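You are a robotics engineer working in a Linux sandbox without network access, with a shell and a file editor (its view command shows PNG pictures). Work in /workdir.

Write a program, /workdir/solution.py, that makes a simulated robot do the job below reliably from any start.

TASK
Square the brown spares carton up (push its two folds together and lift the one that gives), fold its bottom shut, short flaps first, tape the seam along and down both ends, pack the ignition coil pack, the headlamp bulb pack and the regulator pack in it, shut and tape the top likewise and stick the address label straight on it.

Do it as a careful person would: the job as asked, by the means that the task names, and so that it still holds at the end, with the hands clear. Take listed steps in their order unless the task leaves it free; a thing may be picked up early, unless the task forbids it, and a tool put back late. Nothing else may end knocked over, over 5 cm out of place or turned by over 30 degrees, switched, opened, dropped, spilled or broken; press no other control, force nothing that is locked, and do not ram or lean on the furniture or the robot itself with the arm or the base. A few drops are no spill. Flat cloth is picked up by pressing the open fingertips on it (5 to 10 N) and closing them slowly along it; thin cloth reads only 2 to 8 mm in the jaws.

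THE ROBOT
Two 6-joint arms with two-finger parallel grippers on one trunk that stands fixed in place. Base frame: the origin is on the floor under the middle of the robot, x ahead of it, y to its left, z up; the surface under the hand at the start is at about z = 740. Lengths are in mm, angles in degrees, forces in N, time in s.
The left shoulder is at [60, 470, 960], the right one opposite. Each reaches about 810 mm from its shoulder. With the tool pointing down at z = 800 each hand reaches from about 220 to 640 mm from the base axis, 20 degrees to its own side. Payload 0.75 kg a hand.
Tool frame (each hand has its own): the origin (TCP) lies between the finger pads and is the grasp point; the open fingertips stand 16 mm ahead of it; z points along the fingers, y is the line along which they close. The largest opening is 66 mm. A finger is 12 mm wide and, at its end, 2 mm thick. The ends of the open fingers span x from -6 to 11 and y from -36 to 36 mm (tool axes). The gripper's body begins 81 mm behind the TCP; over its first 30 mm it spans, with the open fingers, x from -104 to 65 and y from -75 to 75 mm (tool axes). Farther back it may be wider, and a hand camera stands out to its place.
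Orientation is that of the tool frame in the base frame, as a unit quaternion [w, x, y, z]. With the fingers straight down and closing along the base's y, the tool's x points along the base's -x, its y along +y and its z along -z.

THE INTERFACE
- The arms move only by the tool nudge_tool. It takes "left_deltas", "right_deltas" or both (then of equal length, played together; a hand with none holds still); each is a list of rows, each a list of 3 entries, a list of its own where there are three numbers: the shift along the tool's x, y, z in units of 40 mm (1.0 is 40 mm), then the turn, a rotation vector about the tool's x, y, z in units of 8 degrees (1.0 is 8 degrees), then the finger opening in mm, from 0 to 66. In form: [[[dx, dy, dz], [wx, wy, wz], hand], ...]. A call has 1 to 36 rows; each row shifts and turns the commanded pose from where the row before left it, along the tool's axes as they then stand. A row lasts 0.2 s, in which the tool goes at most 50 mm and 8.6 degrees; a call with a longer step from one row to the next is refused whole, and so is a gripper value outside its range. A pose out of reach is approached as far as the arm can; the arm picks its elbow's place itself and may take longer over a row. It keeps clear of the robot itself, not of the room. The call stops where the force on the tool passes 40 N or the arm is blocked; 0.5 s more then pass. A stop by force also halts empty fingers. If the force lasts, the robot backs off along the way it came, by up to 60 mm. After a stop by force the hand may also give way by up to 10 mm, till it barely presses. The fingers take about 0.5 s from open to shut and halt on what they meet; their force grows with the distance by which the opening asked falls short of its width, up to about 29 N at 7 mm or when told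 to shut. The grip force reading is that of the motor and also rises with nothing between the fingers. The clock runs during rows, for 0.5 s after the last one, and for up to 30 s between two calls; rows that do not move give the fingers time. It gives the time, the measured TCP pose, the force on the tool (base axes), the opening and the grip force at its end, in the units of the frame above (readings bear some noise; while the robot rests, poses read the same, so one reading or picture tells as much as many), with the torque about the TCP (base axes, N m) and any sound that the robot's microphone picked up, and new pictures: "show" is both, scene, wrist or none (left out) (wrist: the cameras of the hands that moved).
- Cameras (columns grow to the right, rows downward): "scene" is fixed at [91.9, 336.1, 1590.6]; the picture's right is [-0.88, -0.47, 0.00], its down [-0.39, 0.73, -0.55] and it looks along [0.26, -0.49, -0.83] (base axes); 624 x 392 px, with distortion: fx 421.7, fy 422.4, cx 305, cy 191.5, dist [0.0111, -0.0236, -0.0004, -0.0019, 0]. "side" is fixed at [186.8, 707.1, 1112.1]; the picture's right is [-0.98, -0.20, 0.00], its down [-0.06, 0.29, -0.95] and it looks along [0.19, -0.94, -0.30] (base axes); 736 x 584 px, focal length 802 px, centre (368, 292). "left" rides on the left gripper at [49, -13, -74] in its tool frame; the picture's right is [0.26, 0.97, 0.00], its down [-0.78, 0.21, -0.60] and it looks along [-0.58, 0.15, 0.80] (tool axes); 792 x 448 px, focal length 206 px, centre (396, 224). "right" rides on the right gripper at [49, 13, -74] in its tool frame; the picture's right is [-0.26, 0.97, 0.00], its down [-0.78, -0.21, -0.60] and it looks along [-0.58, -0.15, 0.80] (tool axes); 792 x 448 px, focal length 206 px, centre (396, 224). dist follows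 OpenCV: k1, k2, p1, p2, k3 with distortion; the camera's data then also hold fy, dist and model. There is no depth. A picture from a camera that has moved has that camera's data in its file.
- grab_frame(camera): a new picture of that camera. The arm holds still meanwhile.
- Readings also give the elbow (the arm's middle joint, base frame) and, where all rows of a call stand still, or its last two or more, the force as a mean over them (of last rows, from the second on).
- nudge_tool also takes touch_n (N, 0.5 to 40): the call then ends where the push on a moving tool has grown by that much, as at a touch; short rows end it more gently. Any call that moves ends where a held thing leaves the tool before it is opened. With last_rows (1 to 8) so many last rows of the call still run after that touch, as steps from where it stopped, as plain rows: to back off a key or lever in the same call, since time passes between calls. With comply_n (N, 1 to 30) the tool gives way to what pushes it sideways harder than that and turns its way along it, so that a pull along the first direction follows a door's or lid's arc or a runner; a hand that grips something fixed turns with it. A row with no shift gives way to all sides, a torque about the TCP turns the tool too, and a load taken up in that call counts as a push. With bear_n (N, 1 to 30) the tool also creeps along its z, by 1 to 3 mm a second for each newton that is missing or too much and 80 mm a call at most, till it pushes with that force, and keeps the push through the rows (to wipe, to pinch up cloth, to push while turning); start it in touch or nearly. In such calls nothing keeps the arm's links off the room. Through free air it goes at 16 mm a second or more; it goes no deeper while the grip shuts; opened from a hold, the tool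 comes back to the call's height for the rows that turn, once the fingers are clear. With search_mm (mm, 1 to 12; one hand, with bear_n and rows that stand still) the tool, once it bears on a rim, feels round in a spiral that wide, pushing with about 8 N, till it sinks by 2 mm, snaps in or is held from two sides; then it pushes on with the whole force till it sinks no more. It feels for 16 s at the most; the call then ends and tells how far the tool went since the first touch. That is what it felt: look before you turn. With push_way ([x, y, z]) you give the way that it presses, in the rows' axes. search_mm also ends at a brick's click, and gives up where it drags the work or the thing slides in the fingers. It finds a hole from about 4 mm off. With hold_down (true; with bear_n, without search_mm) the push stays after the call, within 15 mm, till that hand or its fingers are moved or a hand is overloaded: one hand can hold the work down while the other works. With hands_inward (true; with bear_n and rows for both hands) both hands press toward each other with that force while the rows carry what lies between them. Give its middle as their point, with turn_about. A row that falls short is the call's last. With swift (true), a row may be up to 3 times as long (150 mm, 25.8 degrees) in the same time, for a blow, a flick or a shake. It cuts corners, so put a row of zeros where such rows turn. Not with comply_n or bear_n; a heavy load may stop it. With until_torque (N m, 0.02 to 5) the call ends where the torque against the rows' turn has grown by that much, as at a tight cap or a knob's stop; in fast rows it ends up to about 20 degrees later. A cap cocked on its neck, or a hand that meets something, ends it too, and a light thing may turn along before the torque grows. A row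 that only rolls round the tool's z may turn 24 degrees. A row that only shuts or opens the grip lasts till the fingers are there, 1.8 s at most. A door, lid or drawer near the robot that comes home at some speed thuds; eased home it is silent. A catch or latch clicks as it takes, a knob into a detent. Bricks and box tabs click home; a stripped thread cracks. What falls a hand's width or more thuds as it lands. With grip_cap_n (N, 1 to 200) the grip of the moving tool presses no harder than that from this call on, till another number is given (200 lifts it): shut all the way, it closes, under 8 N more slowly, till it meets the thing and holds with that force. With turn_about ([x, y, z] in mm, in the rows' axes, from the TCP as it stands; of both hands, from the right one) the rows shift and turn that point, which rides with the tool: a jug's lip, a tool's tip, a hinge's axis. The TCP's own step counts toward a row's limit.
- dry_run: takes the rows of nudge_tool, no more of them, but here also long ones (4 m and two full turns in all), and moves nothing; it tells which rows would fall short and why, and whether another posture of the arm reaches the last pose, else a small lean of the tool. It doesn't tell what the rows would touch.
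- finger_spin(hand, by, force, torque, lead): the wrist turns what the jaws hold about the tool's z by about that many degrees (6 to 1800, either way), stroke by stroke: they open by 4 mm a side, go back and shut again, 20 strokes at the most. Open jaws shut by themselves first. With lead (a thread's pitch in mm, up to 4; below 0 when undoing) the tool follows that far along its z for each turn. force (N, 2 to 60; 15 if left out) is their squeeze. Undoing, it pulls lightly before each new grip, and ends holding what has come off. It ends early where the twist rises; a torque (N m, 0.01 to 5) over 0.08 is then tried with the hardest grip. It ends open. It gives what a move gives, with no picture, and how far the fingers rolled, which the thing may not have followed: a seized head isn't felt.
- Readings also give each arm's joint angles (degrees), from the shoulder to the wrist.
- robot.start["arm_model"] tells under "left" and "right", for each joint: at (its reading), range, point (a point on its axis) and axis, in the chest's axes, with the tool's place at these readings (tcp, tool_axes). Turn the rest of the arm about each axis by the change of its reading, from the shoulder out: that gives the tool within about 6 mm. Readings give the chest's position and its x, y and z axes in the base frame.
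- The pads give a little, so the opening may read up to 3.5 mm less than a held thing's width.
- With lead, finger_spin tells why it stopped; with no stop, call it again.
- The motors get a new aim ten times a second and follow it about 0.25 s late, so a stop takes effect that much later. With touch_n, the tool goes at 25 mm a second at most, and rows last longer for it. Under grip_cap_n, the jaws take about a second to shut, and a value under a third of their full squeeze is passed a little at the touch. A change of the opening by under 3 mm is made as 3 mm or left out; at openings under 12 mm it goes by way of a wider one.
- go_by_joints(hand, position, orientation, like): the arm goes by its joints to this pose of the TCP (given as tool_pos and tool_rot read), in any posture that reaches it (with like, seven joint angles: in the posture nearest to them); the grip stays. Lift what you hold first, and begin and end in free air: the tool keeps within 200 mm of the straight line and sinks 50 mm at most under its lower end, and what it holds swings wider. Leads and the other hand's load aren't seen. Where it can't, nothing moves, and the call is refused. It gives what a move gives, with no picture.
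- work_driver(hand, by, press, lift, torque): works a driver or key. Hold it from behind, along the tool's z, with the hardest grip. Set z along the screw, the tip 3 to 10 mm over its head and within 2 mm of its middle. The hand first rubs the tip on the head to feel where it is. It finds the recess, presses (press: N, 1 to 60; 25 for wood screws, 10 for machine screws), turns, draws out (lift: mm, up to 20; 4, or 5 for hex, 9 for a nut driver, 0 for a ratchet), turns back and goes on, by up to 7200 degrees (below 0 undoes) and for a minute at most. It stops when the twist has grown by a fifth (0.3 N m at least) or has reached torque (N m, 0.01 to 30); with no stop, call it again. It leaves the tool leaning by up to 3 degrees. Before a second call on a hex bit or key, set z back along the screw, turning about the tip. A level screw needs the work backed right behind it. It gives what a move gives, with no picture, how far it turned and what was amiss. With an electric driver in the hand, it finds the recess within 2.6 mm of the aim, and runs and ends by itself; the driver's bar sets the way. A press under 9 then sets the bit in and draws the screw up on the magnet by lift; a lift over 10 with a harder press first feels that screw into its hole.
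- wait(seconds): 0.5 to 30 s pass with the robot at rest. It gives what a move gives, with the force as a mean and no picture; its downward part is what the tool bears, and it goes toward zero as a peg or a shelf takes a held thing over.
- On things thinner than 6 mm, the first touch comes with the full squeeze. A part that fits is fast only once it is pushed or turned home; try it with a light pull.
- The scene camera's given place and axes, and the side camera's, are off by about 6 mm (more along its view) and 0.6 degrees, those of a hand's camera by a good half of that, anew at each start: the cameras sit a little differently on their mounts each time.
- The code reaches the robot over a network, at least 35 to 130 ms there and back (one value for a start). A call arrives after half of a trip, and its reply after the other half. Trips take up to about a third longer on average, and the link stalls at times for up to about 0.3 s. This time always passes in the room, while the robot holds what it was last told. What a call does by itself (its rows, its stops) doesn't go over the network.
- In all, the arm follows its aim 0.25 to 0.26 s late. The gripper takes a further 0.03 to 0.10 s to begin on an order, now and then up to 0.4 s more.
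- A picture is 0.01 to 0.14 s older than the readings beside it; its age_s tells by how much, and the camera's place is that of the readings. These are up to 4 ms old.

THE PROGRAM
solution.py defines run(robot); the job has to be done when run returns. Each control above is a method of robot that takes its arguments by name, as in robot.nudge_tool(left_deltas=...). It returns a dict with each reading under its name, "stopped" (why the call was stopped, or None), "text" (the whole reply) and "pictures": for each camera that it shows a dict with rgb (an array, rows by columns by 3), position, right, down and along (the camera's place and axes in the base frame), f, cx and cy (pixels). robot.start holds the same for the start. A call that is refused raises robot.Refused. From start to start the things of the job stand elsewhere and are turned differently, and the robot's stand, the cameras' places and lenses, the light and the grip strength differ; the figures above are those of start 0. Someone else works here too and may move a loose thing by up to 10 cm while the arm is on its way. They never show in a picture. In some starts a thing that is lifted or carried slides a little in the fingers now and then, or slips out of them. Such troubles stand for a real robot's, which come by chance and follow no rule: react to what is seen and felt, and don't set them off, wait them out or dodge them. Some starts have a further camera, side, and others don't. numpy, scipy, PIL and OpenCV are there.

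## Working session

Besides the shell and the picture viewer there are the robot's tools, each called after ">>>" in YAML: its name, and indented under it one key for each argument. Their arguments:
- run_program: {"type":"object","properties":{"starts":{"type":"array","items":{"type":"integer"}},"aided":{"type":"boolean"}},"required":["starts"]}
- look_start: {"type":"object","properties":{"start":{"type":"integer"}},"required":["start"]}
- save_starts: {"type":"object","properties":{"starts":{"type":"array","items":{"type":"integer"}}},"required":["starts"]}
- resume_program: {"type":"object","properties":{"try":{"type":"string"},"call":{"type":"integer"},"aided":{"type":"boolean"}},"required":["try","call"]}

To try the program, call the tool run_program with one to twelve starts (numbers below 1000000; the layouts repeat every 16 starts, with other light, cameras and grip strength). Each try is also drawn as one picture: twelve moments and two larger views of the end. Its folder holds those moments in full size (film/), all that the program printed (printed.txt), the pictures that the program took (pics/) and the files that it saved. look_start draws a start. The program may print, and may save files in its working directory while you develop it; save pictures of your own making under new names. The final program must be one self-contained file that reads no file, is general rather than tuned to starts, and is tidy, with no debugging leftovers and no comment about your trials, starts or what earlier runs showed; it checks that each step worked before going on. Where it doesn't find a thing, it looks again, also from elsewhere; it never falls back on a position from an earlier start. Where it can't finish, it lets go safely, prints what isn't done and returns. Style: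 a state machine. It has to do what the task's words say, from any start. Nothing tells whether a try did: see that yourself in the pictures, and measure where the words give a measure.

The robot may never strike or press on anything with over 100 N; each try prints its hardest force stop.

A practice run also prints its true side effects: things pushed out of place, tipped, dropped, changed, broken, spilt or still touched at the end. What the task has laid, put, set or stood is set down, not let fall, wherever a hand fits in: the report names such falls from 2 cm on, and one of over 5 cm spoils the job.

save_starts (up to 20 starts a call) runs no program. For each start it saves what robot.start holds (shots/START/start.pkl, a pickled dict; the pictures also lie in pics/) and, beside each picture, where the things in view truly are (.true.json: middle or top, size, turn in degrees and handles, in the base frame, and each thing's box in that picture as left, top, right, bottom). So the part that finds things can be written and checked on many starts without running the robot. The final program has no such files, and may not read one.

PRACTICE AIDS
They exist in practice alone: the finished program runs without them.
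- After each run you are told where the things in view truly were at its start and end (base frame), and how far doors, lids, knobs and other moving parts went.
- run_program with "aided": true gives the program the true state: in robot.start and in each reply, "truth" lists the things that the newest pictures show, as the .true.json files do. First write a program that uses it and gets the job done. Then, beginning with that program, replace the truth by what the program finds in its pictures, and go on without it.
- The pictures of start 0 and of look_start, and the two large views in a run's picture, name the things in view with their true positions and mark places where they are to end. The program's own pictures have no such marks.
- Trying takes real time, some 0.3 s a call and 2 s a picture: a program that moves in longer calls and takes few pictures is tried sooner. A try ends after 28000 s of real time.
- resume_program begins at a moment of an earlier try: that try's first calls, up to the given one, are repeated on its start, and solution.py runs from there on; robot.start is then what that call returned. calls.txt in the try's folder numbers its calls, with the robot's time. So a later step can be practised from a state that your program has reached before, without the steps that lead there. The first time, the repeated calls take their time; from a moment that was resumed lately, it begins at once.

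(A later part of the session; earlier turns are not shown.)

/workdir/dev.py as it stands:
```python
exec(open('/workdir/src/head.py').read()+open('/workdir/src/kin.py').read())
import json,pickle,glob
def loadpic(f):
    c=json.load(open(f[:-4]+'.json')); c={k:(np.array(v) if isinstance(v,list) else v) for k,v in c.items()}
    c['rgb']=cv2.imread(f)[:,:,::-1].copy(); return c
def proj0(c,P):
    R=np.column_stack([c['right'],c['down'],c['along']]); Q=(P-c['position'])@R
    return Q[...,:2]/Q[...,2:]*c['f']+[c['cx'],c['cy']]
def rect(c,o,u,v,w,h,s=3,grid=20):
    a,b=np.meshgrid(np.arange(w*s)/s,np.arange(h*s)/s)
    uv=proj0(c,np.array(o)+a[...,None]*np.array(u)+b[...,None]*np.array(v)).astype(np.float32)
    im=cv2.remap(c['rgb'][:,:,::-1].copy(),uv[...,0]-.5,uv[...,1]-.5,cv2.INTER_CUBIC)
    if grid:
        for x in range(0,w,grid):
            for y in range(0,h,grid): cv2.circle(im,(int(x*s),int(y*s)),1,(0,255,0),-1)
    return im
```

```bash
cd /workdir && ls && wc -l src/*.py && cat mk.sh
```

```text
__pycache__
b.sh
cal.pkl
cal.py
ch.py
chk.py
crop.py
d1.py
d2.py
dev.py
ed.py
exp
f1.py
fitK.py
fitf.py
fitf2.py
fitk.py
fix0.pkl
fix10.pkl
fix5.pkl
hull.py
hull2.py
k1.py
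k2.py
k3.py
k4.py
k5.py
k6.py
last.sh
lay.pkl
lay.py
lay2.py
mk.sh
mock.py
mont.py
o1.py
o10.py
o11.py
o12.py
o13.py
o14.py
o15.py
o16.py
o17.py
o2.py
o3.py
o4.py
o5.py
o6.py
o7.py
o8.py
o9.py
ov.py
pdev.py
pics
pj.py
pv.py
reach.py
runs
shots
sm.sh
solution.py
src
start0
t1.py
t10.py
t11.py
t12.py
t2.py
t3.py
t4.py
t5.py
t6.py
t7.py
t8.py
t9.py
tools_show.py
top.py
two.py
up.py
v
  125 src/arms.py
  133 src/arms0.py
   36 src/base0.py
   67 src/dev.py
    3 src/devlog.py
   25 src/head.py
   61 src/j1.py
  102 src/j2.py
  125 src/j3.py
   85 src/j4.py
   43 src/j5.py
   80 src/j6.py
   40 src/j7.py
   27 src/j9.py
   38 src/kin.py
  255 src/see.py
 1245 total
#!/bin/bash
# mk.sh "until states" "patch code"
cd /workdir; cat src/{head,devlog,kin,see,arms}.py src/j?.py exp/tr.py src/dev.py > solution.py
printf 'UNTIL="%s".split()\nPATCH="""%s"""\n' "$1" "$2" >> solution.py; python3 -m py_compile solution.py
```

```bash
cd /workdir && cat src/head.py src/kin.py src/arms.py
```

```text
import numpy as np, cv2, copy, time, os, pickle
from collections import Counter
from contextlib import suppress
from scipy.spatial.transform import Rotation as Rot
from scipy.optimize import least_squares
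np.set_printoptions(precision=1, suppress=True, linewidth=160)
X,Y,Z=np.eye(3); O=np.zeros(3)
def q2R(q): return Rot.from_quat([q[1],q[2],q[3],q[0]]).as_matrix()
def R2q(R):
    q=Rot.from_matrix(R).as_quat(); return [q[3],q[0],q[1],q[2]]
def unit(v): v=np.asarray(v,float); return v/np.linalg.norm(v)
def V(*a): return np.array(a,float)
norm=np.linalg.norm
def capped(v,most): return v*min(1,most/(norm(v)+1e-9))
def frame(z,x):
    z=unit(z); x=np.asarray(x,float); x=unit(x-z*(x@z)); return np.column_stack([x,np.cross(z,x),z])
def rv(v): return Rot.from_rotvec(np.radians(v)).as_matrix()
def logR(R): return Rot.from_matrix(R).as_rotvec(degrees=True)
CAMP={'left':np.array([49,-13,-74.]),'right':np.array([49,13,-74.])}
CAMA={'left':np.array([[0.26,0.97,0],[-0.78,0.21,-0.6],[-0.58,0.15,0.8]]).T,'right':np.array([[-0.26,0.97,0],[-0.78,-0.21,-0.6],[-0.58,-0.15,0.8]]).T}
def look(h,campos,target,imgdown,up=25):
    z=unit(np.array(target,float)-campos); d=np.array(imgdown,float); d=unit(d-z*(d@z)); x=np.cross(d,z)
    a=np.radians(up); z2=z*np.cos(a)+d*np.sin(a); d2=np.cross(z2,x)
    U,_,W=np.linalg.svd(CAMA[h]); R=np.column_stack([x,d2,z2])@(U@W).T
    return np.array(campos,float)-R@CAMP[h],R
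SIDE={'left':1,'right':-1}
def rx(a): c,s=np.cos(a),np.sin(a); return np.array([[1,0,0],[0,c,-s],[0,s,c]])
def ry(a): c,s=np.cos(a),np.sin(a); return np.array([[c,0,s],[0,1,0],[-s,0,c]])
def rz(a): c,s=np.cos(a),np.sin(a); return np.array([[c,-s,0],[s,c,0],[0,0,1]])
def heading(deg): return rz(np.radians(deg))@X
def shoulder(h): return V(60,470*SIDE[h],960)
L1,L2,L3,A0=305.94,300.0,199.8,np.arctan2(60,300)
LO=np.array([-175,-104,2,-175,-105,-175.]);HI=np.array([175,70,178,175,126,175.])
def fk(h,q,full=False):
    s=-SIDE[h]; q=np.radians(q)
    S=np.array([60,470*SIDE[h],960.])
    R1=rz(s*q[0]); E=S+R1@ry(q[1]+A0)@[0,0,L1]
    R3=R1@ry(q[1]+q[2]); W=E+R3@[0,0,L2]
    R=R3@rz(s*q[3])@ry(q[4])@rz(s*q[5])
    p=W+R[:,2]*L3
    return (p,R,E,W) if full else (p,R)
def ik(h,p,R,flip=False):
    s=-SIDE[h]; S=np.array([60,470*SIDE[h],960.])
    W=np.asarray(p,float)-R[:,2]*L3-S
    az=np.arctan2(W[1],W[0]); r=np.hypot(W[0],W[1]); d=np.hypot(r,W[2])
    c=(d*d-L1*L1-L2*L2)/(2*L1*L2)
    if abs(c)>1: return None
    b=np.arccos(c); up=np.arctan2(r,W[2])-np.arctan2(L2*np.sin(b),L1+L2*c)
    q2=up-A0; q3=b+A0
    M=(rz(az)@ry(q2+q3)).T@R
    q5=np.arccos(np.clip(M[2,2],-1,1)); q4=np.arctan2(M[1,2],M[0,2]); q6=np.arctan2(M[2,1],-M[2,0])
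    if flip: q5,q4,q6=-q5,q4-np.copysign(np.pi,q4),q6-np.copysign(np.pi,q6)
    return np.degrees([s*az,q2,q3,s*q4,q5,s*q6])
def margin(q): return -99 if q is None else float(min((q-LO).min(),(HI-q).min()))
def ikn(h,p,R,near):
    a,b=ik(h,p,R),ik(h,p,R,True)
    if a is None: return None
    return min((a,b),key=lambda q:np.abs(q-near).sum())
def jac(h,q):
    p,R=fk(h,q); cols=[]
    for d in np.eye(6)*.01:
        a,B=fk(h,q+d); cols.append(np.r_[(a-p)/1000/np.radians(.01),logR(B@R.T)/.01])
    return np.array(cols).T

class Trouble(Exception):
    """A step did not go as planned."""
class Dropped(Trouble):
    """A held thing left the fingers."""
STIFF=V(105,265,220,45,45,12)
PLAY=V(.33,.55,.5,.3,.2,.35); SAG=V(0,.15,.15,0,0,0)
BODY=[(x,y,z) for y in range(-75,76,25) for x,z in((-19,-81),(19,-81),(-30,-108),(30,-108))]+[(x,y,z) for y in(-24,0,24) for x,z in(
      (56,-68),(63,-80),(-104,-105),(-85,-98),(-66,-108),(-106,-128),(34,-160),(-34,-160),(35,-230),(-35,-230))]
FINGER=np.array([(2+side*wide,thick,z) for side in(-1,0,1) for wide,thick,z in((8,2,16),(14,12,-5),(21,21,-25),(27,25,-40),(26,25,-53),(25,25,-67))])
def hull(p,R,gap=66):
    """Points on the outside of a hand."""
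    finger=FINGER+Y*gap/2; return p+np.vstack([BODY,finger,finger*[1,-1,1]])@R.T
def clearance(shape,poses):
    """Least distance between the hand, at any of the waypoints, and the shape."""
    return shape.distance(np.vstack([hull(*w[:3]) for w in poses]))
def lowest(p,R): return hull(p,R)[:,2].min()
def tilted(d,tilt,roll=180):
    """Tool axes that point down, tilted toward d; at roll 180 the camera is underneath."""
    t=np.radians(tilt); return frame(unit(d)*np.sin(t)-Z*np.cos(t),unit(d)*np.cos(t)+Z*np.sin(t))@rz(np.radians(roll))
def tip(p,R): return p-R[:,2]*16,R
def blend(A,B,k): return A@rv(logR(A.T@B)*k)
def slack(hand,poses,flip=False):
    """Least room to a joint limit along a list of poses, in degrees; below zero if out of reach."""
    q=ik(hand,*poses[0][:2],flip); least=margin(q)
    for w in poses[1:]:
        if q is None: break
        n=ikn(hand,*w[:2],q); least=min(least,margin(n) if n is None or np.abs(n-q).max()<70 else -50); q=n
    return least
def spare_reach(hand,p,R): return L1+L2-norm(p-R[:,2]*L3-shoulder(hand))
class Arms:
    """Moves both arms along waypoints (place, axes, opening, push), making up for joint zeros, friction and softness."""
    def __init__(s,robot,rig):
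        s.robot,s.rig,s.now=robot,rig,robot.start
        s.gap={h:66 for h in SIDE}; s.load={h:(0,O) for h in SIDE}; s.below={h:O[None] for h in SIDE}; s.cmd,s.goal,s.way,s.push,s.trust={},{},{},{},{}
        s.reset()
    def reset(s):
        for h in SIDE: s.cmd[h],s.goal[h],s.way[h],s.push[h],s.trust[h]=s.reading(h),s.pose(h),np.zeros(6),np.zeros(6),1.
    def reading(s,h): return V(*s.now[h+'_tool_pos']),q2R(s.now[h+'_tool_rot'])
    def raw(s,h):
        q=np.delete(s.now[h+'_joint angles'],2); n=ikn(h,*s.reading(h),q); return q if n is None else n
    def joints(s,h): return s.raw(h)+s.rig.zeros(h)[:6]
    def pose(s,h): return fk(h,s.joints(h))
    def error(s,h): return s.pose(h)[0]-s.goal[h][0]
    def opening(s,h): return s.now[h+'_finger_gap']
    def carry(s,h,weight=0,outline=O[None]):
        """Note what the hand holds: its weight and points on its outside, in the tool frame."""
        s.load[h]=weight,outline.mean(0); s.below[h]=outline
    def bend(s,h,q,push):
        weight,at=s.load[h]; total=push+np.r_[Z*weight,np.cross(fk(h,q)[1]@at/1000,Z*weight)]
        return np.degrees(jac(h,q).T@total/STIFF) if total.any() else 0
    def felt(s,h):
        """The force that the hand exerts, from how far its joints trail their command."""
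        q=s.raw(h); aim=ikn(h,*s.cmd[h],q)
        if aim is None: return O
        return np.linalg.lstsq(jac(h,q)[:3].T/STIFF[:,None],np.radians(aim+SAG-PLAY*s.way[h]-q-s.bend(h,q,np.zeros(6))),rcond=None)[0]
    def commands(s,h,path):
        q=s.joints(h); way=s.way[h]; out=[]
        for w in path:
            n=ikn(h,w[0],w[1],q)
            if margin(n)<0: raise Trouble(f'the {h} hand cannot reach {np.round(w[0])}')
            way=np.clip(way+(n-q)/.15,-1,1); q=n; push=np.r_[w[3],O][:6] if len(w)>3 else s.push[h]
            out.append(fk(h,q-s.rig.zeros(h)[:6]+PLAY*way-SAG+s.bend(h,q,push))+(w[2] if len(w)>2 else None,way,push))
        return out
    def send(s,**rows):
        s.now=s.robot.nudge_tool(**rows); why=s.now['stopped']
        if why:
            if 'left the tool' in why:
                for h in SIDE:
                    if h+'_deltas' in rows: s.cmd[h],s.goal[h],s.way[h],s.push[h]=s.reading(h),s.pose(h),np.zeros(6),np.zeros(6)
                raise Dropped(why)
            s.reset(); raise Trouble(why)
    def play(s,paths,free=SIDE):
        """Run dense paths together; hands named in free touch nothing, so what error they end with is corrected."""
        n=max(map(len,paths.values())); paths={h:v+[v[-1]]*(n-len(v)) for h,v in paths.items()}
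        aims={h:s.commands(h,v) for h,v in paths.items()}
        for i in range(0,n,36):
            rows={}
            for h,v in aims.items():
                p,R=s.cmd[h]; rows[h+'_deltas']=[]
                for w in v[i:i+36]:
                    if w[2] is not None: s.gap[h]=w[2]
                    d=capped(R.T@(w[0]-p),49); r=capped(logR(R.T@w[1]),8.5)
                    rows[h+'_deltas'].append([(d/40).tolist(),(r/8).tolist(),float(s.gap[h])]); p,R=p+R@d,R@rv(r)
                s.cmd[h],s.way[h],s.push[h],s.goal[h]=(p,R),w[3],w[4],paths[h][min(i+35,n-1)][:2]
            s.send(**rows)
        for h in paths:
            if h in free:
                p,R=s.pose(h); g=s.trust[h]; s.trust[h]=max(.35,g*.6)
                s.cmd[h]=(s.cmd[h][0]+g*capped(p-s.goal[h][0],12),rv(g*capped(logR(R@s.goal[h][1].T),3))@s.cmd[h][1])
    def line(s,h,points,step=30,turn=6,start=None):
        """Dense straight path through waypoints; an entry left out or None stays as it is."""
        p0,R0=start or s.goal[h]; f0=s.push[h]; out=[]
        for w in points:
            p1,R1,gap,f1=(tuple(w)+(None,)*3)[:4]
            p1=p0 if p1 is None else p1; R1=R0 if R1 is None else R1; f1=f0 if f1 is None else np.r_[f1,np.zeros(6-len(f1))]
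            r=logR(R0.T@R1); n=max(1,int(np.ceil(max(norm(p1-p0)/step,norm(r)/turn,norm(f1-f0)/1.5))))
            out+=[(p0+(p1-p0)*i/n,R0@rv(r*i/n),gap,f0+(f1-f0)*i/n) for i in range(1,n+1)]; p0,R0,f0=p1,R1,f1
        return out
    def arc(s,h,p,R,flip=False,start=None):
        """Path on which every joint turns evenly."""
        q0=ikn(h,*(start or s.goal[h]),s.joints(h)); q1=ik(h,p,R,flip)
        if q0 is None or margin(q1)<0: raise Trouble(f'the {h} hand cannot reach {np.round(p)}')
        n=max(2,int(np.abs(q1-q0).max()/10))
        while True:
            w=[fk(h,q0+(q1-q0)*i/n) for i in range(n+1)]
            if all(norm(a[0]-b[0])<38 and norm(logR(a[1].T@b[1]))<7 for a,b in zip(w,w[1:])): return w[1:]
            n+=1+n//8
    def over(s,h,p,R,floor,gap=None,flip=False):
        """Path to a pose that keeps the whole hand above the height floor on the way."""
        def up(p,R):
            rise=floor-min(lowest(p,R),(p+s.below[h]@R.T)[:,2].min()); p=p+Z*max(0,rise)
            return p+unit((shoulder(h)+R[:,2]*L3-p)*[1,1,0])*max(0,8-spare_reach(h,p,R))*1.2*(rise>0),R
        first=up(*s.goal[h])
        return s.line(h,[first+(None,O)]+[up(*w)+(gap,) for w in s.arc(h,*up(p,R),flip,first)]+[(p,R,gap)],40,7.5)
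    def path(s,h,points,step=30,turn=6,free=SIDE): s.play({h:s.line(h,points,step,turn)},free)
    def approach(s,step=15,**ways):
        """Stop at each waypoint of a straight way and correct the error, so as to arrive exactly."""
        for points in zip(*ways.values()):
            for h in ways: s.trust[h]=max(s.trust[h],.85)
            s.play({h:s.line(h,[w],step) for h,w in zip(ways,points)})
    def both(s,left,right,step=30,turn=6,free=SIDE): s.play({'left':s.line('left',left,step,turn),'right':s.line('right',right,step,turn)},free)
    def shift(s,h,d,step=30,free=SIDE): s.path(h,[(s.goal[h][0]+d,)],step,free=free)
    def grip(s,h,gap,cap=None,rows=1):
        s.gap[h]=gap; s.send(**{h+'_deltas':[[[0,0,0],[0,0,0],float(gap)]]*rows},**({'grip_cap_n':cap} if cap else {}))
```

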